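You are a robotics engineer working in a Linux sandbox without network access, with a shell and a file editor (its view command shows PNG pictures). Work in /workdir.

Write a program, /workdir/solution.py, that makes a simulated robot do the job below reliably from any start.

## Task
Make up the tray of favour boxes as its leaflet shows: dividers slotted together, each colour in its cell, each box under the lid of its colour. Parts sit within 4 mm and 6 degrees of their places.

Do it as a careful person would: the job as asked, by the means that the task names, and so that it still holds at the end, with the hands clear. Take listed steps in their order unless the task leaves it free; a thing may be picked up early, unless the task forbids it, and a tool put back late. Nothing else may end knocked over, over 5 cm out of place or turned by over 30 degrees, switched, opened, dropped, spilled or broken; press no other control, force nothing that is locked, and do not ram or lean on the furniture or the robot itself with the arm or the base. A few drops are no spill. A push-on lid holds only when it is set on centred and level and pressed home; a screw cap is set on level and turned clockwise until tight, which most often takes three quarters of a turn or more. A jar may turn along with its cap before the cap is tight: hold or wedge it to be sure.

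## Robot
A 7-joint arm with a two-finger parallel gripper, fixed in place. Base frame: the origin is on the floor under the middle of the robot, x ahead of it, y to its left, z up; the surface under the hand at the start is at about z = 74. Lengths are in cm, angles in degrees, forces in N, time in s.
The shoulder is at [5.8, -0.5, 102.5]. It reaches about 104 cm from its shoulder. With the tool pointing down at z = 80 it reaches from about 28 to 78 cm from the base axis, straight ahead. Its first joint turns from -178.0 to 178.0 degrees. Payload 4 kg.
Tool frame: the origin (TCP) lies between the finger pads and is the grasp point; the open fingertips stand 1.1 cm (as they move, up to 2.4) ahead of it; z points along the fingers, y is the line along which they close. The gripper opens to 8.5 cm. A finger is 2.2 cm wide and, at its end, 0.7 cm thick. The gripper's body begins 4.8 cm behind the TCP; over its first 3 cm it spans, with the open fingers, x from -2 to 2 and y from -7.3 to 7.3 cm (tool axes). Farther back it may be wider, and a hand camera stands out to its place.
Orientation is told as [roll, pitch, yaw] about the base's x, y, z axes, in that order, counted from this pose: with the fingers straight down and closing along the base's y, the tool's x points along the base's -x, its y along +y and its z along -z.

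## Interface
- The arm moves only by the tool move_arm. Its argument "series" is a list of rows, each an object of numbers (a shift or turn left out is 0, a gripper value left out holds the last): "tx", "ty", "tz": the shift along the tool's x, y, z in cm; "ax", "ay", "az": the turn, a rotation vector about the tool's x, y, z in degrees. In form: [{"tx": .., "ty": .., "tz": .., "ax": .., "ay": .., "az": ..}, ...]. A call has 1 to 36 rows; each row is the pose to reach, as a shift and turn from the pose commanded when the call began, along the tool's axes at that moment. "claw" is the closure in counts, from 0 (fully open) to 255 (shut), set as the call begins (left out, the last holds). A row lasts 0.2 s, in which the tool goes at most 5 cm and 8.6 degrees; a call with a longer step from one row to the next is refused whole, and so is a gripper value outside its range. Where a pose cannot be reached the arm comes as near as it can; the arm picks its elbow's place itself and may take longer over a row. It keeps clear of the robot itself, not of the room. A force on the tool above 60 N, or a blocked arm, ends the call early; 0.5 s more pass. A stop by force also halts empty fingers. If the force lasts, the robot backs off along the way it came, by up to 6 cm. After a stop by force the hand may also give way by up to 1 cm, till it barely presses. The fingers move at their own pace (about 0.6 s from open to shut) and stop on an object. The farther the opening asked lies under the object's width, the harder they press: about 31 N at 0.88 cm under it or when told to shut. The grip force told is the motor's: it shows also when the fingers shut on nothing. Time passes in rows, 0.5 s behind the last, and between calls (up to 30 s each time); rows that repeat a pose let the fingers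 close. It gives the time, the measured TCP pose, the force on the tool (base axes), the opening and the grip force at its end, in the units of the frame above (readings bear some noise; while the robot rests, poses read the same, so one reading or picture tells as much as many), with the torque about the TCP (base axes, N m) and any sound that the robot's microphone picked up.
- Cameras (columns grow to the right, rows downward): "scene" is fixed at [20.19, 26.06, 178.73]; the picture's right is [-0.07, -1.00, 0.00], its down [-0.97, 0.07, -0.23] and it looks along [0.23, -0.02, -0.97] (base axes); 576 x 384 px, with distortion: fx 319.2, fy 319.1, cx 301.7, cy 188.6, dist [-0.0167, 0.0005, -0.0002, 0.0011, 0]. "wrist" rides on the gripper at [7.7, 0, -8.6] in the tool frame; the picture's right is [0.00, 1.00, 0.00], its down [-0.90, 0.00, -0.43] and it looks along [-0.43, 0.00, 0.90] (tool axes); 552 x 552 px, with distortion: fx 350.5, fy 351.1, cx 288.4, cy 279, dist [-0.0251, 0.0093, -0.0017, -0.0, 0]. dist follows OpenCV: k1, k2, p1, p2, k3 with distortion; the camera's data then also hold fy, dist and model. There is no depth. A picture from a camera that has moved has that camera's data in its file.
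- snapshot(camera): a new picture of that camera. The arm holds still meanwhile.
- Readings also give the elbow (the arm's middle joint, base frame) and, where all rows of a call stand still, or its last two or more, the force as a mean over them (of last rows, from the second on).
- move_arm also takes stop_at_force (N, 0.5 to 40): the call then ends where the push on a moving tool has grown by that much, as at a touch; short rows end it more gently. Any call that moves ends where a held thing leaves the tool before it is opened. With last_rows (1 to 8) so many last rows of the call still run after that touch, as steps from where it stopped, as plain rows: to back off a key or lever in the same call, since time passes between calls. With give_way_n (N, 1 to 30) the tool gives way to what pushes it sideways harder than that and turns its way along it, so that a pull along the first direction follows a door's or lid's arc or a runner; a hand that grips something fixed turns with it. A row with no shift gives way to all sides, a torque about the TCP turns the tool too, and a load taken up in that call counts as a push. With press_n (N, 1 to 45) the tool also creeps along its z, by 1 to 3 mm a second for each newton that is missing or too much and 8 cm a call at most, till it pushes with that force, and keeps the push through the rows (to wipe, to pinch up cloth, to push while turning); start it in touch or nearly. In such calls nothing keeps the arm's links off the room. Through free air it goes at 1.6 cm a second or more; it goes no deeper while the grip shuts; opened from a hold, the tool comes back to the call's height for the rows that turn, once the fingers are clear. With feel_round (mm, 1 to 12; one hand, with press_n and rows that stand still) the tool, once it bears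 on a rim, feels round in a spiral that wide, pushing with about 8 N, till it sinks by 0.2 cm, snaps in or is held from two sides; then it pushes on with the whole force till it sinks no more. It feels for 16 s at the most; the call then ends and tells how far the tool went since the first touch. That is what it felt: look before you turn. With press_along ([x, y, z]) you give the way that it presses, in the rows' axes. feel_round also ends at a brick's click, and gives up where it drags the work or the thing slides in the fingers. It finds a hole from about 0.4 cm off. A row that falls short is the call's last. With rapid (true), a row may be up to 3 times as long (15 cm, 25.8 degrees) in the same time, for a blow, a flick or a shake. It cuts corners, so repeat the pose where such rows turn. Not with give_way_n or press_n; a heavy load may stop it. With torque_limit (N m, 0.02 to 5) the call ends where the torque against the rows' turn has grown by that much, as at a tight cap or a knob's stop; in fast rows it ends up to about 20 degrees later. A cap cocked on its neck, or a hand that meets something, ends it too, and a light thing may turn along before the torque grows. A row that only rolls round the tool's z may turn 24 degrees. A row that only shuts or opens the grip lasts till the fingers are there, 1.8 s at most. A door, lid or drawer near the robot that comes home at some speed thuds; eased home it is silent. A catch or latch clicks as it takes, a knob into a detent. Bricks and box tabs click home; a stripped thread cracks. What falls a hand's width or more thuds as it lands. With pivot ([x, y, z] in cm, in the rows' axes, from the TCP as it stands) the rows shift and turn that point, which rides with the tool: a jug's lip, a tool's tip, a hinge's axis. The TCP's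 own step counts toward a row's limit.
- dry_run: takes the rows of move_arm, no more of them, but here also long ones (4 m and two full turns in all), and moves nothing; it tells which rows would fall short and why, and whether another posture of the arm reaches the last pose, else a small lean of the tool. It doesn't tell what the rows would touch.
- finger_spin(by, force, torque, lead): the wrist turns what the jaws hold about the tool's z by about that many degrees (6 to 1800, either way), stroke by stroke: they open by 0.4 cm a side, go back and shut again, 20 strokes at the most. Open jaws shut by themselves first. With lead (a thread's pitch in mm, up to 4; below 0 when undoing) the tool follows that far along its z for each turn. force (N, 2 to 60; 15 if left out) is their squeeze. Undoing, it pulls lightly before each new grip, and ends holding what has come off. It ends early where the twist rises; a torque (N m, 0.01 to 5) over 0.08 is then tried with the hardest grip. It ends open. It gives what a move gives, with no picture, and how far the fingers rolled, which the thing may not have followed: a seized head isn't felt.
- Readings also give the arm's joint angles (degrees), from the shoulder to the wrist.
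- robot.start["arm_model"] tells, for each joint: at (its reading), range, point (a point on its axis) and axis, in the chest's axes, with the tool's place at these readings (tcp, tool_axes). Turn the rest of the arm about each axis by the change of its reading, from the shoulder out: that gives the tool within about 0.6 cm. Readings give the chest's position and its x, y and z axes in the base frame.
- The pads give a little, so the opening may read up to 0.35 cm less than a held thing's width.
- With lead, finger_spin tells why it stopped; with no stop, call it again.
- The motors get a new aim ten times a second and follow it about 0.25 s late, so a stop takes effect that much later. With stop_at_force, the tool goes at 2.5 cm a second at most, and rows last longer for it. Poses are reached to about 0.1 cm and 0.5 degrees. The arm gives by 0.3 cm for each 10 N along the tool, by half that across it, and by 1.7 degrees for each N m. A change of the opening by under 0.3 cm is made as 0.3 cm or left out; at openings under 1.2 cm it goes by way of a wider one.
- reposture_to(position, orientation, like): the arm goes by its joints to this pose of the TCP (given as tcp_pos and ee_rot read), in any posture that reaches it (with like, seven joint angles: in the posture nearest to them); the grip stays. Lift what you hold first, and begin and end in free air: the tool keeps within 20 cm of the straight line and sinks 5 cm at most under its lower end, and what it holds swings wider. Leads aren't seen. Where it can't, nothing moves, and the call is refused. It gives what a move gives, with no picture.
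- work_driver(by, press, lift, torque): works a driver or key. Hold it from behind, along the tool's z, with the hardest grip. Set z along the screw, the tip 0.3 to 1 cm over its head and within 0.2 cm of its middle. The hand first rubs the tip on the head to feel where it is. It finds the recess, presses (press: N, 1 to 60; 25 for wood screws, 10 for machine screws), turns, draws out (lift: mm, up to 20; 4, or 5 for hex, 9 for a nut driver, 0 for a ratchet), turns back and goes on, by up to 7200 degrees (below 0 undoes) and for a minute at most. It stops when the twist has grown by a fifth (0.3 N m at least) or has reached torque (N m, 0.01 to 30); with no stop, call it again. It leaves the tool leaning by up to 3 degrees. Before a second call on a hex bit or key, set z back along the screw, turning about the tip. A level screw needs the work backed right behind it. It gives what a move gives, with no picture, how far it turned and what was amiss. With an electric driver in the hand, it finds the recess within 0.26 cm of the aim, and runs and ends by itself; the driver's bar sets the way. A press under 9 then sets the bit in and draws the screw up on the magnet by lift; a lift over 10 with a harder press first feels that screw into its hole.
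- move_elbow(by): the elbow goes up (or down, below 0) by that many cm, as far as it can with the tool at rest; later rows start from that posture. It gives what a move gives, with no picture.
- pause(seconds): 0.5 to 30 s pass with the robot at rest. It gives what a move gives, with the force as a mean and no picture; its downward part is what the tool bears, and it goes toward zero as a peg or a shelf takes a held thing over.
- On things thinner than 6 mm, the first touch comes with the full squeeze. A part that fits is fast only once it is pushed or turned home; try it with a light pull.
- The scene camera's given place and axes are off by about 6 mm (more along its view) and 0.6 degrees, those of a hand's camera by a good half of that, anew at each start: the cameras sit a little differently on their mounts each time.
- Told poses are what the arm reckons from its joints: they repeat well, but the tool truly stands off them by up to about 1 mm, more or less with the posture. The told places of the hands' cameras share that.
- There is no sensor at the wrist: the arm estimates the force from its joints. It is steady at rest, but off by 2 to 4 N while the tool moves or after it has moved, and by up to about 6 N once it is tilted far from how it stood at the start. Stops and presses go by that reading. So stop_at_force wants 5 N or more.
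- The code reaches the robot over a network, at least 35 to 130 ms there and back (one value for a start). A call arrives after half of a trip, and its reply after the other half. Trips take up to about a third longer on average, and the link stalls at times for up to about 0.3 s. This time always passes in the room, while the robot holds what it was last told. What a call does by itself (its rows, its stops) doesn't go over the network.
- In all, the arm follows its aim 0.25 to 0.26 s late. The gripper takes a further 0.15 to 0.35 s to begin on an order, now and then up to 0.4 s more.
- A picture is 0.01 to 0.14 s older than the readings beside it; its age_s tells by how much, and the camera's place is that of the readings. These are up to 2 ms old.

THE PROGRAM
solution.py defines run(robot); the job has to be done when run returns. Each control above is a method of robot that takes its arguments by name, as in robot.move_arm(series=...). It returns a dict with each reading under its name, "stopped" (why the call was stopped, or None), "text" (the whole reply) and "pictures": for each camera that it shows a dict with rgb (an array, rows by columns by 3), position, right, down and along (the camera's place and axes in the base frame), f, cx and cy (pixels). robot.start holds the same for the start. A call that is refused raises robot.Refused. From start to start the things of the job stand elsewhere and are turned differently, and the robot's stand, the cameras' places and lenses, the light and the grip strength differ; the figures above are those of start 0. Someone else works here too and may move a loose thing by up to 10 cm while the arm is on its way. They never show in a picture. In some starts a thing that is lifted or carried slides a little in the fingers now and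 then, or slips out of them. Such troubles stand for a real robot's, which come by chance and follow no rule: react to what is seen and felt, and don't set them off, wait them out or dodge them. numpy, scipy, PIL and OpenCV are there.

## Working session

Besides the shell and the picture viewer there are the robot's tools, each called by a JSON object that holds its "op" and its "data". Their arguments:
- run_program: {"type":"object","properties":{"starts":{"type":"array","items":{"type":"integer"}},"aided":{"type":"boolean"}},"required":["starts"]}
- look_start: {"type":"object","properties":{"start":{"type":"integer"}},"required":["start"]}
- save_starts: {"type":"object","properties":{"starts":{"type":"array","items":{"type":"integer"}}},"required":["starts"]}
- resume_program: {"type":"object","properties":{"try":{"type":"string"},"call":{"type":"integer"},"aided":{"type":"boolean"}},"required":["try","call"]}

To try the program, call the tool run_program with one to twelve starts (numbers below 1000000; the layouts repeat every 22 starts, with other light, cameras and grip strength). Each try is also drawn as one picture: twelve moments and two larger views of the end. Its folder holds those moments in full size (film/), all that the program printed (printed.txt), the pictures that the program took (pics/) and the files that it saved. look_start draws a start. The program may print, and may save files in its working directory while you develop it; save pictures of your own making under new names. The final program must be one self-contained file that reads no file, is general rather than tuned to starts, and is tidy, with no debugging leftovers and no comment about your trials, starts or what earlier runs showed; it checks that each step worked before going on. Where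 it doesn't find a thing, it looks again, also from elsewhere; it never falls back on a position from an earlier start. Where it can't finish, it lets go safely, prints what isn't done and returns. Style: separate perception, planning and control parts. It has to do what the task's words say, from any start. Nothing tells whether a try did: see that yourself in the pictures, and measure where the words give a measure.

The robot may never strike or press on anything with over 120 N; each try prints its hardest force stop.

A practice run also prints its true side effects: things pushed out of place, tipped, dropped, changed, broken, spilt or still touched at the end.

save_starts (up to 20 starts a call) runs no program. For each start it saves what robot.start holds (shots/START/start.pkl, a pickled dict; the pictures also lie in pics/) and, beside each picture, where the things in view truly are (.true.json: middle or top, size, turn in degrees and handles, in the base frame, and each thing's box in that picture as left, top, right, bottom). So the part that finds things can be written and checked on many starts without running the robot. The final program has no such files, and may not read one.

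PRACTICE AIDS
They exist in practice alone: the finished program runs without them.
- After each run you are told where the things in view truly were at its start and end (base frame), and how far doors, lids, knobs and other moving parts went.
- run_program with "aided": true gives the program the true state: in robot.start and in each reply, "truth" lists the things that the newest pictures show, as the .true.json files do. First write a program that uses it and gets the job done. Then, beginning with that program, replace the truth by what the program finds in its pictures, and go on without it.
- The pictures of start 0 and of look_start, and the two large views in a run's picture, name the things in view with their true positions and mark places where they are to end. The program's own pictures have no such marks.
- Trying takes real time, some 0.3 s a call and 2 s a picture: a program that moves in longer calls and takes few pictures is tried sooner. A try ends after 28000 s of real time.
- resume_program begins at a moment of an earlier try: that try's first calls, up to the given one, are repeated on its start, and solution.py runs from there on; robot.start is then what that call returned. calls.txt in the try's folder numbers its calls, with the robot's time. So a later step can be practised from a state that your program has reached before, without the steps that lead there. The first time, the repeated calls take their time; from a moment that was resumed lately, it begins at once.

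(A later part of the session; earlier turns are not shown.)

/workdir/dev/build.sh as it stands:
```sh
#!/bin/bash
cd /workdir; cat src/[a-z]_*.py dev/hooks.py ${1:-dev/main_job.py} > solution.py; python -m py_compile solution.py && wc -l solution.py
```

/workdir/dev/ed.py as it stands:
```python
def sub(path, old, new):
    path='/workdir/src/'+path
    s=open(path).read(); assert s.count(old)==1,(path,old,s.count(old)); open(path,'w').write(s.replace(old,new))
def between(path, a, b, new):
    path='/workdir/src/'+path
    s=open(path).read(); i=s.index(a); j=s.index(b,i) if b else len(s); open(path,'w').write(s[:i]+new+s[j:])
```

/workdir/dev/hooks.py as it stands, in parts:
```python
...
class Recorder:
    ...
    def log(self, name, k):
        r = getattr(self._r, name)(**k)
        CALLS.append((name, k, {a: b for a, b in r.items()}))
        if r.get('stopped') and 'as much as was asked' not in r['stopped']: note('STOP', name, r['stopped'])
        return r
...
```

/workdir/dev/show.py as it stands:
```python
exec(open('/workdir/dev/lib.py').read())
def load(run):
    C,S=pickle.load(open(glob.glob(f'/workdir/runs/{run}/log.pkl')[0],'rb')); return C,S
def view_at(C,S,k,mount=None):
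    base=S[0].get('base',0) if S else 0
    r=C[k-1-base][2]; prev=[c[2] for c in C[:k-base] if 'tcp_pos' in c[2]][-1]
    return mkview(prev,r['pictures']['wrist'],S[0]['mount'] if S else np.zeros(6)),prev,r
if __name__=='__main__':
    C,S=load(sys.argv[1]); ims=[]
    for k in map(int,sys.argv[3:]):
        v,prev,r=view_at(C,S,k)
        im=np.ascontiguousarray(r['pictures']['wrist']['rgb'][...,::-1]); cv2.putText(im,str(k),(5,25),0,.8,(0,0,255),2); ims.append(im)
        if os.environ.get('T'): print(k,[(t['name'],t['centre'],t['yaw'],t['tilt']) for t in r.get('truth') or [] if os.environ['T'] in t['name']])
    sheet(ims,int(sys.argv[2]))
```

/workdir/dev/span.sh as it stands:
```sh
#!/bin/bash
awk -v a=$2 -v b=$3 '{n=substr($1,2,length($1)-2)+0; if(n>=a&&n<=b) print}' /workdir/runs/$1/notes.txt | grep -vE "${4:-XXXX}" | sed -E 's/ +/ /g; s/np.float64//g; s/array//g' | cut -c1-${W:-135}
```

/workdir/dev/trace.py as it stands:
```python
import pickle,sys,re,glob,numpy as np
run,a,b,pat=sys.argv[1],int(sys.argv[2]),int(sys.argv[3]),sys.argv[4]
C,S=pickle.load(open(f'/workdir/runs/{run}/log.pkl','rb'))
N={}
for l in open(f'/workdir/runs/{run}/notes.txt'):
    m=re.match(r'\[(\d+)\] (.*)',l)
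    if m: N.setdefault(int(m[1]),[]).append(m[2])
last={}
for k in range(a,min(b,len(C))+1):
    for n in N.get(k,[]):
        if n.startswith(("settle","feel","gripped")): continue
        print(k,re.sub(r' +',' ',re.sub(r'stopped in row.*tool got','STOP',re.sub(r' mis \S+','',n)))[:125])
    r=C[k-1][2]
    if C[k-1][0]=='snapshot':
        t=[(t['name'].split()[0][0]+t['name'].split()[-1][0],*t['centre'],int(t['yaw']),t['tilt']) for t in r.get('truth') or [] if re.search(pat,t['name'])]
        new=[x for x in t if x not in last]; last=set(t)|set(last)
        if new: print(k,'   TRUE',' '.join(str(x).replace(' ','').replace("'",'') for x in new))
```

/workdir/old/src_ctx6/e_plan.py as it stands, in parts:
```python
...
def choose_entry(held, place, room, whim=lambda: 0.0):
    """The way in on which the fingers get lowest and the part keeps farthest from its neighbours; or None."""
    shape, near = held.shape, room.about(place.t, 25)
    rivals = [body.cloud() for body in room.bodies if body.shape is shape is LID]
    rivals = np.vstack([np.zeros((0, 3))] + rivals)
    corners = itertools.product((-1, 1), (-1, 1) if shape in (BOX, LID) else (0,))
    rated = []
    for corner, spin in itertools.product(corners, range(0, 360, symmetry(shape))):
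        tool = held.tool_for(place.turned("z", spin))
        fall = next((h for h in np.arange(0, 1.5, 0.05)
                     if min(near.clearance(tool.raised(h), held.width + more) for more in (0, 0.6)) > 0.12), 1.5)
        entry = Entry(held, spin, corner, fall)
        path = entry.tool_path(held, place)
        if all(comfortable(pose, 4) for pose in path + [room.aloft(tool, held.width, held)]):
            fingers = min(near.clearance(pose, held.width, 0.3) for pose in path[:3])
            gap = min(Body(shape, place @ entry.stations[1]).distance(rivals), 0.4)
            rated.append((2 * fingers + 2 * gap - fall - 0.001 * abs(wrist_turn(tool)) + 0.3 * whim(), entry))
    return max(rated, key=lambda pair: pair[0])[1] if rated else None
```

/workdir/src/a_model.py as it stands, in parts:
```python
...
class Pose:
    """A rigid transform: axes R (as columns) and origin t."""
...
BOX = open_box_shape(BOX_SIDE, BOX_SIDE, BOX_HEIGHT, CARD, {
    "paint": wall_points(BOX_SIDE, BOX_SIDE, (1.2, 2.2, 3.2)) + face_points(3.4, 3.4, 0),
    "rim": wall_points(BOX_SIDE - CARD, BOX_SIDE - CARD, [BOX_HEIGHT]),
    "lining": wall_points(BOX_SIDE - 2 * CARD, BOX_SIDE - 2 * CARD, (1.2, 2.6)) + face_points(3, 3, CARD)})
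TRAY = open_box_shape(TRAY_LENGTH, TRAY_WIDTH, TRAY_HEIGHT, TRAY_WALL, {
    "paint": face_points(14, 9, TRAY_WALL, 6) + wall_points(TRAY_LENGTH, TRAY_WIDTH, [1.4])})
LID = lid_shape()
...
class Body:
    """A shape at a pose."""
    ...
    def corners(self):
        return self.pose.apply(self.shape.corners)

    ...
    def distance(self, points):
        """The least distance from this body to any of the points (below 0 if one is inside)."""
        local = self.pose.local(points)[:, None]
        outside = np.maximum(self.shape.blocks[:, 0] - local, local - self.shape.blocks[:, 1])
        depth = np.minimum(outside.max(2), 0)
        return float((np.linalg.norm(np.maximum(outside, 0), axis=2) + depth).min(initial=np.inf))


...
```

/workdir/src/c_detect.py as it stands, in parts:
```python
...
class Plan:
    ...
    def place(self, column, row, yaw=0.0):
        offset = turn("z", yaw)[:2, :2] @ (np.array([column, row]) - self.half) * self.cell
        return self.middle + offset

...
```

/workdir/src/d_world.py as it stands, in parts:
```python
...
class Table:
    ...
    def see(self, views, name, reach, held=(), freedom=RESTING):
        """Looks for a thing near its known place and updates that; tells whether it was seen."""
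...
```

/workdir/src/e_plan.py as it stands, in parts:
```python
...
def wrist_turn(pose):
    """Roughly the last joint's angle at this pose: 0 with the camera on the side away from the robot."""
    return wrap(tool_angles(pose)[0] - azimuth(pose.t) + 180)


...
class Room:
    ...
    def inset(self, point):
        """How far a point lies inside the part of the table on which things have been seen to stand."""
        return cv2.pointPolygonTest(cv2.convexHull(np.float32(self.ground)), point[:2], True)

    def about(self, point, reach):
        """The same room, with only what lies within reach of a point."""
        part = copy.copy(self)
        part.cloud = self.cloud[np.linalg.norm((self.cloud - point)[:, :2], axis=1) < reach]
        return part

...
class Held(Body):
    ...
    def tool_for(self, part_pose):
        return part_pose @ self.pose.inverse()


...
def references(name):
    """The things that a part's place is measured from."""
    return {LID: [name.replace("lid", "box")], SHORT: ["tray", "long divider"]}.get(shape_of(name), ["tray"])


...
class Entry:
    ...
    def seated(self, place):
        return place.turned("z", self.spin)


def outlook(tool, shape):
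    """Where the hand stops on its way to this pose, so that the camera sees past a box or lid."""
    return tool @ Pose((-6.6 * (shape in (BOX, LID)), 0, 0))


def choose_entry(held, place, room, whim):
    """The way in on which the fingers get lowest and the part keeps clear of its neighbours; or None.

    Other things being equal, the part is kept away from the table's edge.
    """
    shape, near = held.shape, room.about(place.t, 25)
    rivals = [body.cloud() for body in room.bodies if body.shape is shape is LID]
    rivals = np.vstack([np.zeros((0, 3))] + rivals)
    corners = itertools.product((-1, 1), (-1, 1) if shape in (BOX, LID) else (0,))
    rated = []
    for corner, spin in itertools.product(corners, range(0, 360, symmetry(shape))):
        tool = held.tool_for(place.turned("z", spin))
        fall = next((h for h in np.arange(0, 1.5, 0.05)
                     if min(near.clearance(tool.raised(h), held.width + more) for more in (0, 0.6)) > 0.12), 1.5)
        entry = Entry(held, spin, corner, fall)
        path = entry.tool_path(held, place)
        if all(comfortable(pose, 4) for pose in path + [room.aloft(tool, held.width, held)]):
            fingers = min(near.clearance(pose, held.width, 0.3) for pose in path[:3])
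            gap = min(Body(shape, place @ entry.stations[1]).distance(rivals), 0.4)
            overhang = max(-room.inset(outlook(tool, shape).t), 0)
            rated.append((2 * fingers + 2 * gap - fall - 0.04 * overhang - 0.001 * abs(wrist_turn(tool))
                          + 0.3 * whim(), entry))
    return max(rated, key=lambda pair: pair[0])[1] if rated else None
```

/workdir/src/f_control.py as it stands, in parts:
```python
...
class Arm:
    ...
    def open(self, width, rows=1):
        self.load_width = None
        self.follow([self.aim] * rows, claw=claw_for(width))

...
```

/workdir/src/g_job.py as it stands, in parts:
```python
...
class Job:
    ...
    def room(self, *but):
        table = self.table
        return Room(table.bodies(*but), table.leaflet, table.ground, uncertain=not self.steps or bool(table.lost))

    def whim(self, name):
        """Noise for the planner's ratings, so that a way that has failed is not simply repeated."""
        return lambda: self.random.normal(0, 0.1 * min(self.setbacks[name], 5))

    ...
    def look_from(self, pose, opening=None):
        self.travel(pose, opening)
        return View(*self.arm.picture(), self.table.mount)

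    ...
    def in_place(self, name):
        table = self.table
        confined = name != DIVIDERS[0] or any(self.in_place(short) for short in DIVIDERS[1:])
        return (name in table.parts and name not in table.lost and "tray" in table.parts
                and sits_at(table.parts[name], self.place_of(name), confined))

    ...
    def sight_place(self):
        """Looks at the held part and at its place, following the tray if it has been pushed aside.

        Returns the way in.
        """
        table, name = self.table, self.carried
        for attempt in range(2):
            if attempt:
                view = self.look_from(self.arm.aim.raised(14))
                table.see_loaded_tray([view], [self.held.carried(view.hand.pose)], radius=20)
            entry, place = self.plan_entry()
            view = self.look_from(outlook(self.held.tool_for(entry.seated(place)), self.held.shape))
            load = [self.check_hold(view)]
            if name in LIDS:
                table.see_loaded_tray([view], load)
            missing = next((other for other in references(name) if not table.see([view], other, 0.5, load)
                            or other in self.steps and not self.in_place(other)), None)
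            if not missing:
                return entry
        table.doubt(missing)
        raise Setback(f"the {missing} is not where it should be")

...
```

```bash
cd /workdir && python - <<'E'
import sys; sys.path.insert(0,'dev')
from ed import *
between('e_plan.py','def outlook(tool, shape):','    shape, near = held.shape, room.about(place.t, 25)','''def outlook(tool, shape, room):
    """Where the hand stops on its way to this pose, so that the camera sees past a box or lid.

    Near the table's edge the part is kept over the tray.
    """
    if shape not in (BOX, LID):
        return tool
    far, near = (tool @ Pose((-back, 0, 0)) for back in (6.6, 1.6))
    return far if room.inset(far.t) > 2 else near


def choose_entry(held, place, room, whim):
    """The way in on which the fingers get lowest and the part keeps farthest from its neighbours; or None."""
''')
sub('e_plan.py','''            overhang = max(-room.inset(outlook(tool, shape).t), 0)
            rated.append((2 * fingers + 2 * gap - fall - 0.04 * overhang - 0.001 * abs(wrist_turn(tool))
                          + 0.3 * whim(), entry))
''','''            rated.append((2 * fingers + 2 * gap - fall - 0.001 * abs(wrist_turn(tool)) + 0.3 * whim(), entry))
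''')
sub('g_job.py','self.look_from(outlook(self.held.tool_for(entry.seated(place)), self.held.shape))','self.look_from(outlook(self.held.tool_for(entry.seated(place)), self.held.shape, self.room()))')
E
dev/build.sh; sed -n '/def sight_place/,/def deliver/p' src/g_job.py
```

```text
2312 solution.py
    def sight_place(self):
        """Looks at the held part and at its place, following the tray if it has been pushed aside.

        Returns the way in.
        """
        table, name = self.table, self.carried
        for attempt in range(2):
            if attempt:
                view = self.look_from(self.arm.aim.raised(14))
                table.see_loaded_tray([view], [self.held.carried(view.hand.pose)], radius=20)
            entry, place = self.plan_entry()
            view = self.look_from(outlook(self.held.tool_for(entry.seated(place)), self.held.shape, self.room()))
            load = [self.check_hold(view)]
            if name in LIDS:
                table.see_loaded_tray([view], load)
            missing = next((other for other in references(name) if not table.see([view], other, 0.5, load)
                            or other in self.steps and not self.in_place(other)), None)
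            if not missing:
                return entry
        table.doubt(missing)
        raise Setback(f"the {missing} is not where it should be")

    def deliver(self):
```

{"op": "run_program", "data": {"starts": [48,49,51,52,54,55,63,64], "aided": true}}

```text
start 48: the program ran to its end; ended at 590 s after 364 calls; force stops 0; side effects: none; picture: runs/022_start48/film.png
truly, at the start (base frame, cm): brown favour tray middle [49.9, 25.4, 75.2], turned -135.0 degrees; long slotted divider middle [68.4, 43.3, 76.1], turned -47.0 degrees; short slotted divider middle [62.8, 38.1, 76.1], turned -47.0 degrees; short slotted divider middle [65.6, 40.7, 76.1], turned -47.0 degrees; red favour box middle [28.0, 39.6, 76.0], turned 47.0 degrees; red favour box lid middle [74.5, 10.8, 74.8], turned -119.0 degrees; yellow favour box middle [32.4, 31.6, 76.0], turned -55.0 degrees; yellow favour box lid middle [89.8, 16.9, 74.8], turned -126.0 degrees; green favour box middle [36.4, 57.7, 76.0], turned 33.0 degrees; green favour box lid middle [69.3, -4.8, 74.8], turned 26.0 degrees; pink favour box middle [53.0, 48.9, 76.0], turned -146.0 degrees; pink favour box lid middle [63.9, 20.3, 74.8], turned 136.0 degrees; blue favour box middle [49.4, 39.6, 76.0], turned 157.0 degrees; blue favour box lid middle [59.2, 10.7, 74.8], turned 75.0 degrees; white favour box middle [43.0, 51.9, 76.0], turned 44.0 degrees; white favour box lid middle [87.9, 2.6, 74.8], turned -64.0 degrees
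truly, at the end (base frame, cm): brown favour tray middle [49.8, 25.8, 75.2], turned -135.0 degrees; short slotted divider middle [48.0, 23.8, 75.4], turned -45.0 degrees; red favour box lid middle [55.6, 27.6, 77.7], turned -45.0 degrees; yellow favour box lid middle [51.8, 23.8, 77.7], turned -135.0 degrees; green favour box lid middle [48.0, 20.0, 77.7], turned 45.0 degrees; pink favour box lid middle [51.8, 31.4, 77.7], turned 45.0 degrees; blue favour box lid middle [48.0, 27.6, 77.7], turned 135.0 degrees; white favour box lid middle [44.1, 23.7, 77.7], turned -46.0 degrees; divider rack middle [65.6, 40.7, 74.7], turned -47.0 degrees; favour tray leaflet middle [75.1, 58.5, 87.3], turned -52.0 degrees
DONE {}

start 49: the program ran to its end; ended at 679 s after 383 calls; force stops 0; side effects: none; picture: runs/022_start49/film.png
truly, at the start (base frame, cm): brown favour tray middle [50.3, 15.1, 75.2], turned -84.0 degrees; long slotted divider middle [67.0, 29.3, 76.1], turned -58.0 degrees; short slotted divider middle [60.5, 25.3, 76.1], turned -58.0 degrees; short slotted divider middle [63.8, 27.3, 76.1], turned -58.0 degrees; red favour box middle [57.4, 41.1, 76.0], turned 71.0 degrees; red favour box lid middle [63.0, -3.8, 74.8], turned 14.0 degrees; yellow favour box middle [26.7, 41.5, 76.0], turned -153.0 degrees; yellow favour box lid middle [88.2, 8.3, 74.8], turned 105.0 degrees; green favour box middle [36.3, 50.8, 76.0], turned -113.0 degrees; green favour box lid middle [77.2, 17.5, 74.8], turned -100.0 degrees; pink favour box middle [52.6, 48.4, 76.0], turned 93.0 degrees; pink favour box lid middle [66.4, 7.9, 74.8], turned -153.0 degrees; blue favour box middle [33.1, 31.6, 76.0], turned 79.0 degrees; blue favour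 box lid middle [80.0, 0.9, 74.8], turned 35.0 degrees; white favour box middle [44.5, 33.5, 76.0], turned 74.0 degrees; white favour box lid middle [74.5, -7.6, 74.8], turned 123.0 degrees
truly, at the end (base frame, cm): brown favour tray middle [50.3, 15.5, 75.2], turned -84.0 degrees; short slotted divider middle [50.0, 18.2, 75.4], turned 6.0 degrees; red favour box lid middle [52.5, 21.2, 77.7], turned 6.0 degrees; yellow favour box lid middle [53.1, 15.8, 77.7], turned -174.0 degrees; green favour box lid middle [53.6, 10.4, 77.7], turned 7.0 degrees; pink favour box lid middle [47.1, 20.6, 77.7], turned -174.0 degrees; blue favour box lid middle [47.7, 15.2, 77.7], turned 5.0 degrees; white favour box lid middle [48.3, 9.7, 77.7], turned -84.0 degrees; divider rack middle [63.7, 27.3, 74.7], turned -58.0 degrees
DONE {'white lid': 1}

start 51: the program ran to its end; ended at 625 s after 374 calls; force stops 0; side effects: none; picture: runs/022_start51/film.png
truly, at the start (base frame, cm): brown favour tray middle [37.9, 46.5, 75.2], turned 121.0 degrees; long slotted divider middle [61.9, 41.0, 76.1], turned -47.0 degrees; short slotted divider middle [56.3, 35.8, 76.1], turned -47.0 degrees; short slotted divider middle [59.1, 38.4, 76.1], turned -47.0 degrees; red favour box middle [48.3, 31.5, 76.0], turned 112.0 degrees; red favour box lid middle [55.0, 8.5, 74.8], turned 67.0 degrees; yellow favour box middle [38.4, 27.8, 76.0], turned 54.0 degrees; yellow favour box lid middle [76.2, 23.7, 74.8], turned -59.0 degrees; green favour box middle [30.5, 60.0, 76.0], turned 18.0 degrees; green favour box lid middle [49.6, 20.7, 74.8], turned 163.0 degrees; pink favour box middle [46.5, 55.3, 76.0], turned -119.0 degrees; pink favour box lid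 middle [72.1, 32.9, 74.8], turned 34.0 degrees; blue favour box middle [25.5, 40.3, 76.0], turned 130.0 degrees; blue favour box lid middle [73.4, 11.9, 74.8], turned 107.0 degrees; white favour box middle [21.1, 53.3, 76.0], turned -7.0 degrees; white favour box lid middle [61.5, 22.8, 74.8], turned -100.0 degrees
truly, at the end (base frame, cm): brown favour tray middle [37.9, 46.7, 75.2], turned 121.0 degrees; short slotted divider middle [36.6, 49.0, 75.4], turned 31.0 degrees; red favour box lid middle [37.5, 52.8, 77.7], turned 121.0 degrees; yellow favour box lid middle [40.3, 48.1, 77.7], turned 31.0 degrees; green favour box lid middle [43.1, 43.4, 77.7], turned -59.0 degrees; pink favour box middle [32.9, 49.9, 76.3], turned -149.0 degrees; pink favour box lid middle [32.9, 49.9, 77.7], turned 31.0 degrees; blue favour box middle [35.7, 45.3, 76.3], turned 121.0 degrees; blue favour box lid middle [35.7, 45.3, 77.7], turned 121.0 degrees; white favour box middle [38.5, 40.7, 76.3], turned -59.0 degrees; white favour box lid middle [38.5, 40.7, 77.7], turned -59.0 degrees; divider rack middle [59.1, 38.4, 74.7], turned -47.0 degrees; favour tray leaflet middle [76.5, 57.3, 87.3], turned -38.0 degrees
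DONE {'red box': 1}

start 52: the program ran to its end; ended at 713 s after 405 calls; force stops 0; side effects: none; picture: runs/022_start52/film.png
truly, at the start (base frame, cm): brown favour tray middle [49.0, 22.3, 75.2], turned -53.0 degrees; long slotted divider middle [63.9, 38.5, 76.1], turned -62.0 degrees; short slotted divider middle [57.2, 34.9, 76.1], turned -62.0 degrees; short slotted divider middle [60.6, 36.7, 76.1], turned -62.0 degrees; red favour box middle [37.9, 39.8, 76.0], turned -30.0 degrees; red favour box lid middle [77.4, 1.4, 74.8], turned 5.0 degrees; yellow favour box middle [29.4, 59.4, 76.0], turned 91.0 degrees; yellow favour box lid middle [43.9, 10.6, 74.8], turned 20.0 degrees; green favour box middle [34.3, 31.7, 76.0], turned -172.0 degrees; green favour box lid middle [67.7, -4.4, 74.8], turned 36.0 degrees; pink favour box middle [42.4, 54.6, 76.0], turned 51.0 degrees; pink favour box lid middle [89.2, 22.0, 74.8], turned -179.0 degrees; blue favour box middle [24.2, 40.8, 76.0], turned 30.0 degrees; blue favour box lid middle [58.7, 10.0, 74.8], turned -173.0 degrees; white favour box middle [33.2, 51.7, 76.0], turned 43.0 degrees; white favour box lid middle [68.5, 23.4, 74.8], turned 40.0 degrees
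truly, at the end (base frame, cm): brown favour tray middle [49.4, 22.4, 75.2], turned -53.0 degrees; short slotted divider middle [47.9, 24.6, 75.4], turned 36.0 degrees; red favour box middle [48.5, 28.4, 76.3], turned -53.0 degrees; red favour box lid middle [48.5, 28.4, 77.7], turned 37.0 degrees; yellow favour box lid middle [51.8, 24.0, 77.7], turned -54.0 degrees; green favour box lid middle [55.0, 19.6, 77.7], turned -54.0 degrees; pink favour box middle [44.1, 25.3, 76.3], turned 36.0 degrees; pink favour box lid middle [44.1, 25.2, 77.7], turned -144.0 degrees; blue favour box middle [47.4, 20.9, 76.3], turned 37.0 degrees; blue favour box lid middle [47.4, 20.9, 77.7], turned -143.0 degrees; white favour box middle [50.7, 16.4, 76.3], turned 36.0 degrees; white favour box lid middle [50.7, 16.5, 77.7], turned 36.0 degrees; divider rack middle [60.3, 36.5, 74.7], turned -62.0 degrees; favour tray leaflet middle [64.7, 61.1, 87.3], turned -38.0 degrees
DONE {'second short divider': 1}

start 54: the program ran to its end; ended at 1001 s after 515 calls; force stops 0; side effects: none; picture: runs/022_start54/film.png
truly, at the start (base frame, cm): brown favour tray middle [39.6, 26.8, 75.2], turned 105.0 degrees; long slotted divider middle [64.6, 39.8, 76.1], turned -30.0 degrees; short slotted divider middle [60.8, 33.2, 76.1], turned -30.0 degrees; short slotted divider middle [62.7, 36.5, 76.1], turned -30.0 degrees; red favour box middle [29.8, 48.6, 76.0], turned -38.0 degrees; red favour box lid middle [48.0, 11.2, 74.8], turned 178.0 degrees; yellow favour box middle [26.2, 38.2, 76.0], turned 52.0 degrees; yellow favour box lid middle [69.2, 17.2, 74.8], turned -90.0 degrees; green favour box middle [38.2, 46.2, 76.0], turned 115.0 degrees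; green favour box lid middle [59.6, 10.3, 74.8], turned -34.0 degrees; pink favour box middle [46.3, 56.4, 76.0], turned -112.0 degrees; pink favour box lid middle [66.7, 1.0, 74.8], turned -166.0 degrees; blue favour box middle [23.1, 53.8, 76.0], turned 127.0 degrees; blue favour box lid middle [77.0, 26.0, 74.8], turned -30.0 degrees; white favour box middle [51.3, 40.4, 76.0], turned -4.0 degrees; white favour box lid middle [53.8, 4.1, 74.8], turned 156.0 degrees
truly, at the end (base frame, cm): brown favour tray middle [39.6, 27.0, 75.2], turned 105.0 degrees; short slotted divider middle [38.9, 29.7, 75.4], turned 15.0 degrees; red favour box lid middle [40.8, 32.9, 77.7], turned -164.0 degrees; yellow favour box lid middle [42.3, 27.8, 77.7], turned 15.0 degrees; green favour box lid middle [43.6, 22.4, 77.7], turned 15.0 degrees; pink favour box lid middle [35.7, 31.6, 77.7], turned -164.0 degrees; blue favour box lid middle [37.0, 26.3, 77.7], turned -75.0 degrees; white favour box middle [38.3, 20.9, 76.3], turned -75.0 degrees; white favour box lid middle [38.3, 20.9, 77.7], turned -165.0 degrees; divider rack middle [62.6, 36.4, 74.7], turned -30.0 degrees; favour tray leaflet middle [69.9, 58.0, 87.3], turned -40.0 degrees
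DONE {'blue box': 1, 'green lid': 1, 'blue lid': 4}

start 55: the program ran to its end; ended at 866 s after 506 calls; force stops 0; side effects: none; picture: runs/022_start55/film.png
truly, at the start (base frame, cm): brown favour tray middle [40.3, 33.6, 75.2], turned 118.0 degrees; long slotted divider middle [55.1, 48.7, 76.1], turned -56.0 degrees; short slotted divider middle [48.7, 44.4, 76.1], turned -56.0 degrees; short slotted divider middle [51.9, 46.5, 76.1], turned -56.0 degrees; red favour box middle [12.9, 57.6, 76.0], turned 165.0 degrees; red favour box lid middle [54.2, 20.7, 74.8], turned 178.0 degrees; yellow favour box middle [28.0, 28.8, 76.0], turned 49.0 degrees; yellow favour box lid middle [73.8, 24.2, 74.8], turned -24.0 degrees; green favour box middle [26.8, 52.2, 76.0], turned 156.0 degrees; green favour box lid middle [60.5, 0.8, 74.8], turned -39.0 degrees; pink favour box middle [35.0, 67.3, 76.0], turned -176.0 degrees; pink favour box lid middle [65.2, 18.0, 74.8], turned -156.0 degrees; blue favour box middle [20.0, 36.9, 76.0], turned 63.0 degrees; blue favour box lid middle [60.1, 26.2, 74.8], turned -47.0 degrees; white favour box middle [37.5, 52.2, 76.0], turned 62.0 degrees; white favour box lid middle [66.3, 34.7, 74.8], turned -159.0 degrees
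truly, at the end (base frame, cm): brown favour tray middle [39.7, 33.4, 75.2], turned 119.0 degrees; short slotted divider middle [38.4, 35.9, 75.4], turned -151.0 degrees; red favour box lid middle [39.6, 39.5, 77.7], turned -152.0 degrees; yellow favour box lid middle [42.2, 34.8, 77.7], turned 119.0 degrees; green favour box lid middle [44.8, 30.0, 77.7], turned 119.0 degrees; pink favour box lid middle [34.8, 37.0, 77.7], turned -152.0 degrees; blue favour box lid middle [37.5, 32.2, 77.7], turned -61.0 degrees; white favour box lid middle [40.0, 27.5, 77.7], turned -152.0 degrees; divider rack middle [51.9, 46.6, 74.7], turned -56.0 degrees; favour tray leaflet middle [63.2, 63.1, 87.3], turned -43.0 degrees
DONE {'first short divider': 2, 'long divider': 1}

start 63: the program ran to its end; ended at 733 s after 433 calls; force stops 0; side effects: none; picture: runs/022_start63/film.png
truly, at the start (base frame, cm): brown favour tray middle [48.8, 23.7, 75.2], turned -38.0 degrees; long slotted divider middle [61.4, 39.5, 76.1], turned -45.0 degrees; short slotted divider middle [56.0, 34.1, 76.1], turned -45.0 degrees; short slotted divider middle [58.7, 36.8, 76.1], turned -45.0 degrees; red favour box middle [40.2, 42.6, 76.0], turned 140.0 degrees; red favour box lid middle [78.6, 2.6, 74.8], turned -111.0 degrees; yellow favour box middle [27.4, 43.3, 76.0], turned -100.0 degrees; yellow favour box lid middle [58.4, 9.1, 74.8], turned -27.0 degrees; green favour box middle [31.4, 25.0, 76.0], turned -75.0 degrees; green favour box lid middle [68.2, 0.6, 74.8], turned 95.0 degrees; pink favour box middle [39.0, 33.3, 76.0], turned 133.0 degrees; pink favour box lid middle [71.6, 30.6, 74.8], turned 21.0 degrees; blue favour box middle [23.7,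 32.0, 76.0], turned 59.0 degrees; blue favour box lid middle [67.3, 17.7, 74.8], turned 55.0 degrees; white favour box middle [36.7, 17.8, 76.0], turned 42.0 degrees; white favour box lid middle [48.0, 6.8, 74.8], turned 75.0 degrees
truly, at the end (base frame, cm): brown favour tray middle [48.6, 24.0, 75.2], turned -38.0 degrees; long slotted divider middle [48.6, 24.0, 75.4], turned -38.0 degrees; red favour box lid middle [45.9, 29.6, 77.7], turned -38.0 degrees; yellow favour box lid middle [50.2, 26.2, 77.7], turned -37.0 degrees; green favour box lid middle [54.5, 22.9, 77.7], turned 52.0 degrees; pink favour box lid middle [42.7, 25.3, 77.7], turned 52.0 degrees; blue favour box lid middle [47.0, 21.9, 77.7], turned 52.0 degrees; white favour box lid middle [51.2, 18.5, 77.7], turned 142.0 degrees; divider rack middle [58.6, 36.7, 74.7], turned -45.0 degrees; favour tray leaflet middle [69.3, 60.0, 87.3], turned -47.0 degrees
DONE {'long divider': 1, 'green box': 3}

start 64: the program ran to its end; ended at 693 s after 403 calls; force stops 0; side effects: none; picture: runs/022_start64/film.png
truly, at the start (base frame, cm): brown favour tray middle [38.7, 28.2, 75.2], turned -52.0 degrees; long slotted divider middle [54.3, 41.6, 76.1], turned -33.0 degrees; short slotted divider middle [50.2, 35.2, 76.1], turned -33.0 degrees; short slotted divider middle [52.2, 38.4, 76.1], turned -33.0 degrees; red favour box middle [19.1, 46.9, 76.0], turned -122.0 degrees; red favour box lid middle [30.1, 18.9, 74.8], turned -10.0 degrees; yellow favour box middle [36.4, 13.7, 76.0], turned -39.0 degrees; yellow favour box lid middle [56.9, 22.1, 74.8], turned 27.0 degrees; green favour box middle [35.3, 50.5, 76.0], turned 41.0 degrees; green favour box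 lid middle [67.8, 1.1, 74.8], turned -121.0 degrees; pink favour box middle [25.8, 34.9, 76.0], turned -156.0 degrees; pink favour box lid middle [49.0, 11.1, 74.8], turned -92.0 degrees; blue favour box middle [32.8, 61.1, 76.0], turned 33.0 degrees; blue favour box lid middle [41.6, 5.0, 74.8], turned 61.0 degrees; white favour box middle [24.9, 57.7, 76.0], turned -62.0 degrees; white favour box lid middle [54.4, 1.1, 74.8], turned 158.0 degrees
truly, at the end (base frame, cm): brown favour tray middle [38.5, 28.5, 75.2], turned -53.0 degrees; short slotted divider middle [36.9, 30.7, 75.4], turned 37.0 degrees; red favour box lid middle [37.3, 34.6, 77.7], turned -53.0 degrees; yellow favour box lid middle [40.7, 30.2, 77.7], turned 127.0 degrees; green favour box lid middle [44.0, 25.8, 77.7], turned -53.0 degrees; pink favour box lid middle [33.0, 31.3, 77.7], turned -54.0 degrees; blue favour box lid middle [36.4, 27.0, 77.7], turned 127.0 degrees; white favour box middle [39.7, 22.7, 76.3], turned -143.0 degrees; white favour box lid middle [39.6, 22.7, 77.7], turned -143.0 degrees; divider rack middle [52.2, 38.4, 74.7], turned -33.0 degrees; favour tray leaflet middle [68.3, 52.4, 87.3], turned -40.0 degrees
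DONE {'green box': 1, 'white box': 1, 'green lid': 1, 'pink lid': 1}
```

```bash
cd /workdir && grep -E "SETBACK|STOP" runs/022*/notes.txt | sed -E 's/runs.022_//; s/.notes.txt//; s/ +/ /g' | cut -c1-130; python dev/trace.py 022_start55 60 130 'divider' | grep -vE "(box|lid|rack) sup" | cut -c1-130 | head -40
```

```text
start49:[341] STOP move_arm stopped in row 8: the held thing left the tool; the commanded pose is now the measured one
start49:[341] SETBACK white lid the jaws are empty
start51:[95] SETBACK red box the red box is not where it should be
start52:[100] SETBACK second short divider the second short divider is not where it should be
start54:[194] STOP move_arm stopped in row 2: the held thing left the tool; the commanded pose is now the measured one
start54:[194] SETBACK blue box the jaws are empty
start54:[286] STOP move_arm stopped in row 18: the held thing left the tool; the commanded pose is now the measured one
start54:[286] SETBACK green lid the jaws are empty
start54:[365] SETBACK blue lid the blue lid caught at the mouth of its place
start54:[388] STOP move_arm stopped in row 13: the held thing left the tool; the commanded pose is now the measured one
start54:[388] SETBACK blue lid the jaws are empty
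start54:[410] SETBACK blue lid the blue box is not where it should be
start54:[451] SETBACK blue lid the blue lid caught at the mouth of its place
start55:[67] SETBACK first short divider the first short divider is not where it should be
start55:[122] SETBACK first short divider the long divider is not where it should be
start55:[147] SETBACK long divider the long divider had to be worked free
start63:[34] STOP move_arm stopped in row 5: the held thing left the tool; the commanded pose is now the measured one
start63:[34] SETBACK long divider the jaws are empty
start63:[159] SETBACK green box the green box has slid in the fingers
start63:[170] SETBACK green box the green box is not where it should be
start63:[194] SETBACK green box the green box has slid in the fingers
start64:[144] SETBACK green box the green box caught at the mouth of its place
start64:[192] SETBACK white box the white box is not where it should be
start64:[290] SETBACK green lid the green lid has slid in the fingers
start64:[324] STOP move_arm stopped in row 9: the held thing left the tool; the commanded pose is now the measured one
start64:[324] SETBACK pink lid the jaws are empty
61 placed first short divider [-1. 0. 0.] 0.0 [-0.01 0.01 0.47] [0.4, 0.3, 0.9]
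67 loaded tray 0.65 [-0.23 -0.09 0.03] 0.49 3 
67 first short divider sup 0.69 view 0.74 brown at [39.07 35.31 74.25] yaw 28.5 d [ 0.33 -0.35 0. ] r [ 0. -0. -0.2]
67 SETBACK first short divider the first short divider is not where it should be
67    TRUE (ld,40.7,33.6,74.5,-61,90) (sd,38.3,36.8,74.9,-152,90) (sd,51.9,46.5,76.1,-56,0)
77 loaded tray 0.71 [ 0.04 -0. -0.01] -0.01 3 [0.14, 0.23, 0.31, 0.35, 0.37, 0.38, 0.39, 0.4, 0.42, 0.5, 0.6, 0.63, 0.65, 0.66, 
77 fallen 0.68 0.71 0.68 0.67
77 slots 313 -48
77 fallen first short divider 0.71 [38.31 36.79 75.05] 84.27
77 second short divider sup 0.96 view 0.98 brown at [51.94 46.47 75. ] yaw 123.9 d [ 0.15 -0.09 -0. ] r [-0. -0. 0.15]
77 second short divider sup 1.00 view 0.09 brown at [51.71 46.46 75. ] yaw 121.2 d [-0.08 -0.1 -0. ] r [ 0. -0. -2.61]
77 second short divider sup 0.98 view 0.46 brown at [51.87 46.52 75. ] yaw 123.7 d [ 0.08 -0.04 -0. ] r [ 0. 0. -0.09]
77 second short divider sup 0.99 view 1.00 brown at [51.79 46.51 75. ] yaw 123.8 d [-0.01 -0.05 -0. ] r [ 0. -0. 0.05]
77 ===== first short divider (2, array([-151.51, -0.06, 2.27]), 3.0)
80 first short divider sup 0.95 view 0.68 brown at [38.8 35.75 74.94] yaw 28.5 d [-0.03 -0.07 -0. ] r [ 0. -0. -0.02]
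88 in hand sup 0.88 view 0.67 brown at [36.57 52.73 80.64] yaw 61.8 d [ 0.02 -0.03 0.01] r [-0.04 0.02 0.04]
88    TRUE (ld,40.6,33.5,74.5,-61,90) (sd,35.6,53.3,80.5,-118,89)
93 ===== first short divider (1, array([-118.19, -0. , 55. ]), np.float64(3.52))
95 first short divider sup 0.97 view 1.00 brown at [36.66 52.72 78.19] yaw 61.6 d [ 0.12 -0.05 0. ] r [-0. 0. -0.16]
95    TRUE (sd,35.6,53.4,78.2,-118,90)
102 in hand sup 0.84 view 0.06 brown at [26.53 62.8 79.97] yaw 105.1 d [ 0.1 0.04 -0. ] r [-0. -0. -0.]
102    TRUE (sd,26.5,62.8,80.7,-75,5)
108 ===== first short divider (0, array([-75., -0., -4.]), 1.7)
111 first short divider sup 0.96 view 1.00 brown at [26.37 62.74 74. ] yaw 104.8 d [-0.03 -0.03 -0. ] r [ 0. 0. -0.22]
111    TRUE (sd,26.4,62.8,75.1,-75,0)
118 in hand sup 0.97 view 0.54 brown at [38.85 35.63 79.98] yaw 28.7 d [ 0. -0.04 -0. ] r [-0.01 0.02 -0.03]
118 tray sup 0.99 view 0.86 brown at [40.13 33.19 74.01] yaw -61.0 d [-0. -0.12 0.01] r [-0. 0. 0.33]
118 long divider sup 0.45 view 0.97 brown at [40.14 33.03 74.25] yaw 118.9 d [ 0.12 -0.08 -0. ] r [-0. -0. -0.11]
118    TRUE (sd,38.8,35.7,81.0,-151,0)
120 loaded tray 0.82 [-0.04 0.1 -0. ] 0.01 2 [0.58, 0.58, 0.76, 0.77, 0.82]
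120    TRUE (sd,38.8,35.6,95.0,-151,0)
122 in hand sup 0.97 view 0.54 brown at [38.76 35.63 80.02] yaw 28.8 d [ 0. -0.04 -0. ] r [-0.01 0.02 -0.02]
122 tray sup 0.99 view 0.86 brown at [40.1 33.22 74.04] yaw -61.0 d [ 0.01 -0.07 0.04] r [-0.01 -0. 0.01]
122 long divider sup 0.49 view 0.97 brown at [40.06 33.09 74.25] yaw 119.0 d [ 0.07 -0.05 -0. ] r [ 0. -0. -0.01]
122 SETBACK first short divider the long divider is not where it should be
125 in hand sup 1.00 view 0.54 brown at [54.59 35.25 84.49] yaw 45.1 d [ 0.01 -0.04 0. ] r [-0.01 0.01 -0.01]
125    TRUE (sd,54.6,35.3,85.4,-135,0)
```

```bash
cd /workdir && W=150 dev/span.sh 022_start55 40 66 | grep -v settle; python dev/trace.py 022_start55 40 62 'divider|tray' | grep TRUE; python - <<'E'
import pickle,numpy as np
np.set_printoptions(precision=2,suppress=True)
C,S=pickle.load(open('runs/022_start55/log.pkl','rb'))
for k in range(56,66):
    n,a,r=C[k]
    if 'tcp_pos' in r: print(k+1,n,len(a.get('series',[])),a.get('claw'),np.array(r['tcp_pos']),np.array(r['ee_rot']),r['grip_width'],r['wrist_force'],r['stopped'])
E
```

```text
[40] feel True [0.04 0.04 0.17] [0.9, -0.6, 3.8]
[40] placed long divider [-1. 0. 0.] 0.0 [ 0.04 -0.02 0.17] [0.9, -0.6, 3.8]
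[46] loaded tray 0.74 [ 0.12 0.06 -0. ] 0.09 2 
[46] long divider sup 0.98 view 0.65 brown mis 0.5 at [40.29 33.44 74.25] yaw 118.1 d [-0.1 -0.03 0. ] r [-0. -0. -0.07]
[46] ===== first short divider (0, ([-56.13, -0. , -0. ]), 1.7)
[48] first short divider sup 0.94 view 1.00 brown mis 0.6 at [48.67 44.52 75. ] yaw 123.7 d [0.03 0.08 0. ] r [-0. -0. -0.14]
[50] feel True [-0.02 0.02 -0.03] [0.0, -0.6, 0.4]
[51] gripped 0.41 23.8
[54] in hand sup 0.95 view 0.54 brown mis 0.7 at [39.12 35.87 80.05] yaw 28.4 d [ 0.06 -0. -0. ] r [-0.02 0.04 0. ]
[54] tray sup 0.99 view 0.85 brown mis 0.3 at [40.33 33.4 74.02] yaw -61.8 d [-0.07 -0.07 0.02] r [-0. -0. 0.03]
[54] long divider sup 1.00 view 1.00 brown mis 0.5 at [40.23 33.32 74.25] yaw 118.2 d [-0. -0.05 0. ] r [ 0. -0. 0.08]
[57] in hand sup 0.98 view 0.54 brown mis 0.5 at [39.19 35.85 77.3 ] yaw 28.1 d [ 0.05 -0.01 -0. ] r [-0.03 0.05 0.02]
[58] feel True [-0.04 -0.02 -0. ] [-1.2, 0.2, 0.0]
[59] feel False [0.04 0.02 0.91] [0.9, 0.8, 0.8]
[60] feel False [-0. 0.01 0.47] [0.7, -0.1, 1.4]
[61] feel False [-0. 0.02 0.47] [0.4, 0.3, 0.9]
[61] placed first short divider [-1. 0. 0.] 0.0 [-0.01 0.01 0.47] [0.4, 0.3, 0.9]
46    TRUE (bt,40.4,33.5,75.2,118,0) (ld,40.3,33.4,75.4,-62,0) (sd,48.7,44.4,76.1,-56,0) (sd,51.9,46.5,76.1,-56,0)
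54    TRUE (sd,39.0,35.8,81.1,-152,0)
57    TRUE (sd,39.0,35.8,78.3,-152,4)
58 move_arm 14 None [37.33 34.9  79.16] [  -0.2    0.  -151.9] 0.41 [-1.2, 0.2, 0.0] None
59 move_arm 12 None [37.41 34.94 78.42] [  -0.2    0.  -151.9] 0.41 [0.9, 0.8, 0.8] stopped in row 9: the force on the tool changed by as much as was asked; the commanded pose now lies on the row's line, as far along as the tool got
60 move_arm 8 None [37.37 34.93 77.98] [  -0.2    0.  -151.9] 0.41 [0.7, -0.1, 1.4] stopped in row 7: the force on the tool changed by as much as was asked; the commanded pose now lies on the row's line, as far along as the tool got
61 move_arm 4 None [37.37 34.94 77.98] [  -0.2    0.  -151.9] 0.41 [0.4, 0.3, 0.9] stopped in row 4: the force on the tool changed by as much as was asked; the commanded pose now lies on the row's line, as far along as the tool got
62 move_arm 5 231 [37.37 34.94 77.98] [  -0.2    0.  -151.9] 0.8 [1.2, 0.3, -0.2] None
63 move_arm 1 195 [37.37 34.94 77.98] [  -0.2    0.  -151.9] 2.01 [1.1, 0.3, -0.3] None
64 move_arm 3 None [37.37 34.95 80.18] [  -0.2    0.  -151.9] 2.01 [1.2, -0.3, 0.5] None
65 move_arm 2 None [37.29 34.93 82.44] [  -0.2    0.  -151.9] 2.01 [0.0, 0.5, 0.3] None
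66 move_arm 2 None [39.22 31.4  82.34] [  -0.3    0.  -151.9] 2.01 [0.1, -0.5, -0.8] None
```

```bash
cd /workdir && python dev/trace.py 022_start54 355 366 'blue|tray' | cut -c1-140; W=120 dev/span.sh 022_start54 362 365 | grep feel; python dev/trace.py 022_start54 442 451 'blue|tray' | cut -c1-140; W=120 dev/span.sh 022_start54 448 451 | grep feel;  python dev/trace.py 022_start64 134 144 'green favour box$|tray' | cut -c1-140; W=120 dev/span.sh 022_start64 141 144 | grep feel
```

```text
357 in hand sup 0.98 view 0.74 blue at [35.38 25.68 80.07] yaw 15.4 d [-0.01 0.02 0.04] r [-0.21 0.38 0.14]
357 loaded tray 0.71 [-0.01 0.03 0.02] -0.0 14 
357 blue box sup 0.83 view 0.35 blue at [37.32 26.3 74.25] yaw 15.3 d [0.38 0.11 0. ] r [-0. -0. -0.18]
357    TRUE (bt,39.4,26.9,75.2,105,0) (bb,36.8,26.2,76.3,15,0) (bl,35.4,25.7,80.8,-75,0)
362 in hand sup 0.96 view 0.74 blue at [37.19 26.05 79.11] yaw 15.1 d [-0.02 0.02 0.02] r [-0.01 0.35 0.17]
362    TRUE (bl,37.1,26.0,79.9,-74,9)
365 SETBACK blue lid the blue lid caught at the mouth of its place
[363] feel False [-0.29 -0.52 0.8 ] [-0.5, -1.7, 3.5]
[364] feel False [-0.12 -0.17 0.42] [0.0, -1.0, 1.7]
[365] feel False [-0.15 -0.16 0.29] [-0.5, -1.7, 0.9]
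445 in hand sup 0.97 view 0.75 blue at [35.42 25.88 80.1 ] yaw -164.8 d [0.03 0.03 0.02] r [-0.32 0.35 -0.03]
445 loaded tray 0.74 [-0.01 -0.01 0.01] 0.09 14 
445 blue box sup 0.85 view 0.27 blue at [37.39 26.46 74.25] yaw -75.4 d [0.49 0.16 0. ] r [-0. -0. -0.76]
445    TRUE (bt,39.5,27.0,75.2,105,0) (bb,36.9,26.3,76.3,15,0) (bl,35.4,25.9,80.9,-165,0)
448 in hand sup 0.96 view 0.75 blue at [37.3 26.2 79.13] yaw -165.6 d [0.03 0.04 0.01] r [-0.05 0.37 -0.03]
448    TRUE (bl,37.2,26.1,79.9,-166,9)
451 SETBACK blue lid the blue lid caught at the mouth of its place
[449] feel False [-0.19 -0.47 0.71] [-1.7, -2.3, 3.1]
[450] feel False [-0.02 -0.01 0.32] [0.5, -0.3, 0.6]
[451] feel False [-0.1 -0.04 0.26] [-1.1, -0.1, 2.2]
137 in hand sup 0.90 view 0.77 green at [39.98 30.71 79.95] yaw -52.2 d [-0. -0.11 -0.08] r [ 0.04 0.12 -0.07]
137 tray sup 0.93 view 0.59 brown at [38.56 28.28 74. ] yaw -52.1 d [-0.02 0. -0. ] r [ 0. 0. -0.1]
137    TRUE (bt,38.6,28.3,75.2,-52,0) (gb,40.0,30.8,81.7,-52,0)
142 in hand sup 0.90 view 0.77 green at [44.42 25.63 77.36] yaw -52.5 d [ 0.01 -0.13 -0.04] r [ 0.09 0.22 -0.15]
142    TRUE (gb,44.2,25.8,79.1,-52,9)
144 SETBACK green box the green box caught at the mouth of its place
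[143] feel False [-0.4 0.07 0.8 ] [-0.8, 0.2, -0.4]
[144] feel False [-0.47 0.12 0.72] [-1.3, -0.4, 2.7]
```

```bash
cd /workdir && python - <<'E'
import glob,re,numpy as np
for pat in ('runs/018*','runs/022*'):
  R=[]
  for f in glob.glob(pat+'/notes.txt'):
    lid=None
    for l in open(f):
        l=re.sub(r' +',' ',l).replace('[ ','[')
        m=re.match(r'\[(\d+)\] in hand',l)
        if m: lid=m[1]
        m=re.match(r'\[(\d+)\] (\w+ box) sup (\S+) view (\S+).* d \[(.*?)\]',l)
        if m and m[1]==lid: R.append((round(float(np.linalg.norm(np.array(m[5].split(),float)[:2])),2),float(m[3]),float(m[4]),f[9:-10],m[1]))
  R.sort(reverse=True); print(pat,len(R),R[:8]); print('near',[r[:3] for r in R if r[2]<.6])
E
python dev/show.py 022_start54 3 357 410 445
```

```text
runs/018* 61 [(0.2, 0.99, 1.0, 'start57', '321'), (0.15, 0.97, 1.0, 'start56', '296'), (0.15, 0.97, 1.0, 'start53', '219'), (0.14, 1.0, 1.0, 'start53', '319'), (0.14, 0.99, 1.0, 'start58', '273'), (0.14, 0.98, 1.0, 'start29', '337'), (0.14, 0.97, 1.0, 'start59', '249'), (0.13, 1.0, 1.0, 'start58', '326')]
near []
runs/022* 55 [(0.52, 0.85, 0.27, 'start54', '445'), (0.46, 0.98, 1.0, 'start54', '477'), (0.4, 0.83, 0.35, 'start54', '357'), (0.17, 0.97, 0.49, 'start54', '321'), (0.17, 0.93, 0.22, 'start54', '406'), (0.17, 0.83, 1.0, 'start64', '249'), (0.16, 1.0, 1.0, 'start63', '394'), (0.16, 0.94, 0.21, 'start54', '410')]
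near [(0.52, 0.85, 0.27), (0.4, 0.83, 0.35), (0.17, 0.97, 0.49), (0.17, 0.93, 0.22), (0.16, 0.94, 0.21), (0.12, 1.0, 0.48), (0.12, 0.85, 0.22), (0.1, 0.99, 0.47), (0.09, 0.99, 0.46), (0.08, 0.99, 0.46), (0.05, 1.0, 0.48), (0.05, 1.0, 0.46), (0.05, 0.99, 0.49), (0.05, 0.99, 0.46), (0.05, 0.92, 0.23), (0.04, 0.97, 0.48), (0.04, 0.97, 0.48), (0.03, 0.99, 0.48), (0.03, 0.98, 0.48), (0.03, 0.91, 0.46), (0.02, 1.0, 0.48), (0.01, 0.99, 0.49), (0.01, 0.99, 0.46)]
```

View /workdir/tmp/m1.png

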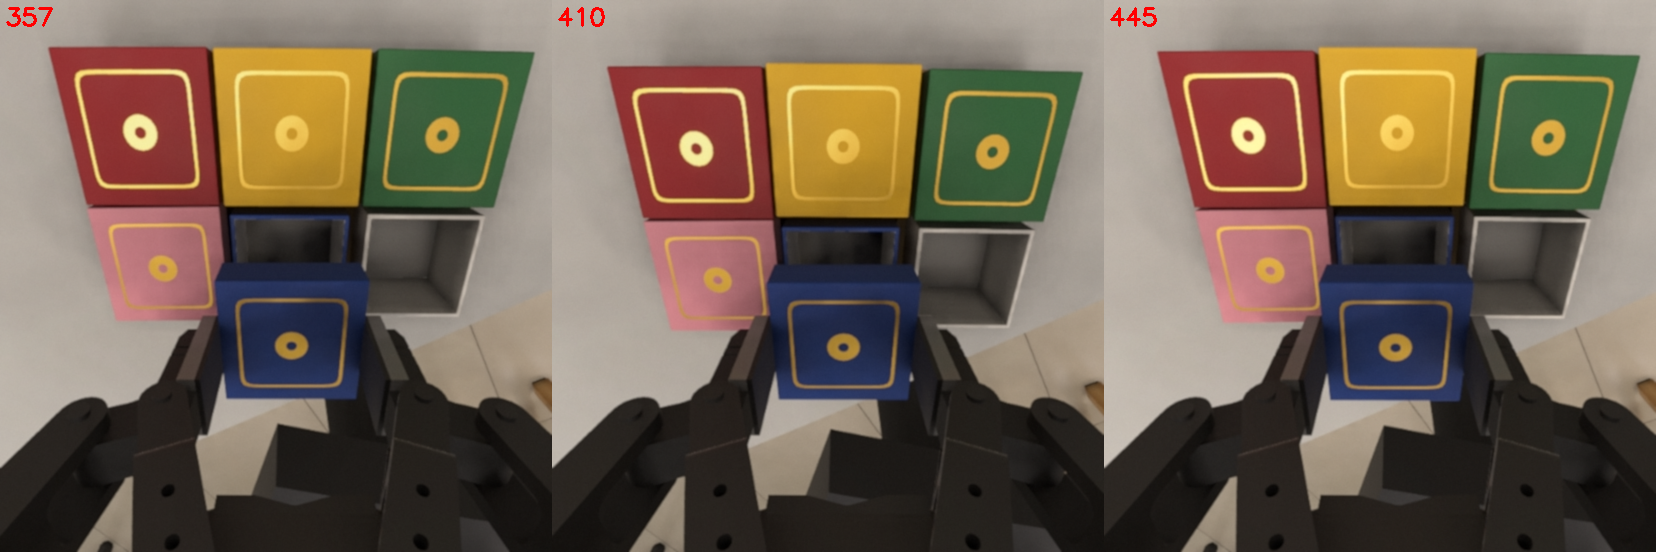

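```bash
cd /workdir && python - <<'E'
import sys; sys.path.insert(0,'dev')
from ed import *
sub('e_plan.py','for back in (6.6, 1.6))','for back in (6.6, 2.4))')
sub('e_plan.py','''    """The way in on which the fingers get lowest and the part keeps farthest from its neighbours; or None."""
    shape, near = held.shape, room.about(place.t, 25)
''','''    """The way in on which the fingers get lowest and the part disturbs its neighbours least; or None."""
    shape, near = held.shape, room.about(place.t, 25)
    tray = next(body for body in room.bodies if body.shape is TRAY)
''')
sub('e_plan.py','''            rated.append((2 * fingers + 2 * gap - fall - 0.001''','''            shove = max(-tray.distance(Body(shape, place @ entry.stations[3]).corners()), 0)
            rated.append((2 * fingers + 2 * gap - shove - fall - 0.001''')
between('g_job.py','            missing = next((other for other in references(name)','            if not missing:','''            missing = next((other for other in references(name) if not self.seen_in_place(view, other, load)), None)
''')
sub('g_job.py','''    def sight_place(self):
''','''    def seen_in_place(self, view, name, load):
        """Whether the picture shows the tray, or a part that has been set into it, where it should be."""
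        if name == "tray":
            return self.table.see([view], name, 0.5, load)
        return self.table.see([view], name, 0.25, load) and self.in_place(name)

    def sight_place(self):
''')
E
dev/build.sh; cat dev/resume.py
```

```text
2319 solution.py
import pickle,sys,base64,subprocess
run,call=sys.argv[1],int(sys.argv[2]); extra=sys.argv[3] if len(sys.argv)>3 else 'None'
C,S=pickle.load(open(f'/workdir/runs/{run}/log.pkl','rb'))
s=[s for s in S if s['call']<=call][-1]; print('resume at call',s['call'],'lost',list(s['lost']),'carried',s['carried'])
open('/workdir/dev/main_resume.py','w').write(f'''
def run(robot):
    global BASE
    import base64
    BASE = {s['call']}
    dev_run(robot, None, pickle.loads(base64.b64decode({base64.b64encode(pickle.dumps(s))!r})), {extra})
''')
subprocess.run(['/workdir/dev/build.sh','dev/main_resume.py'])
```

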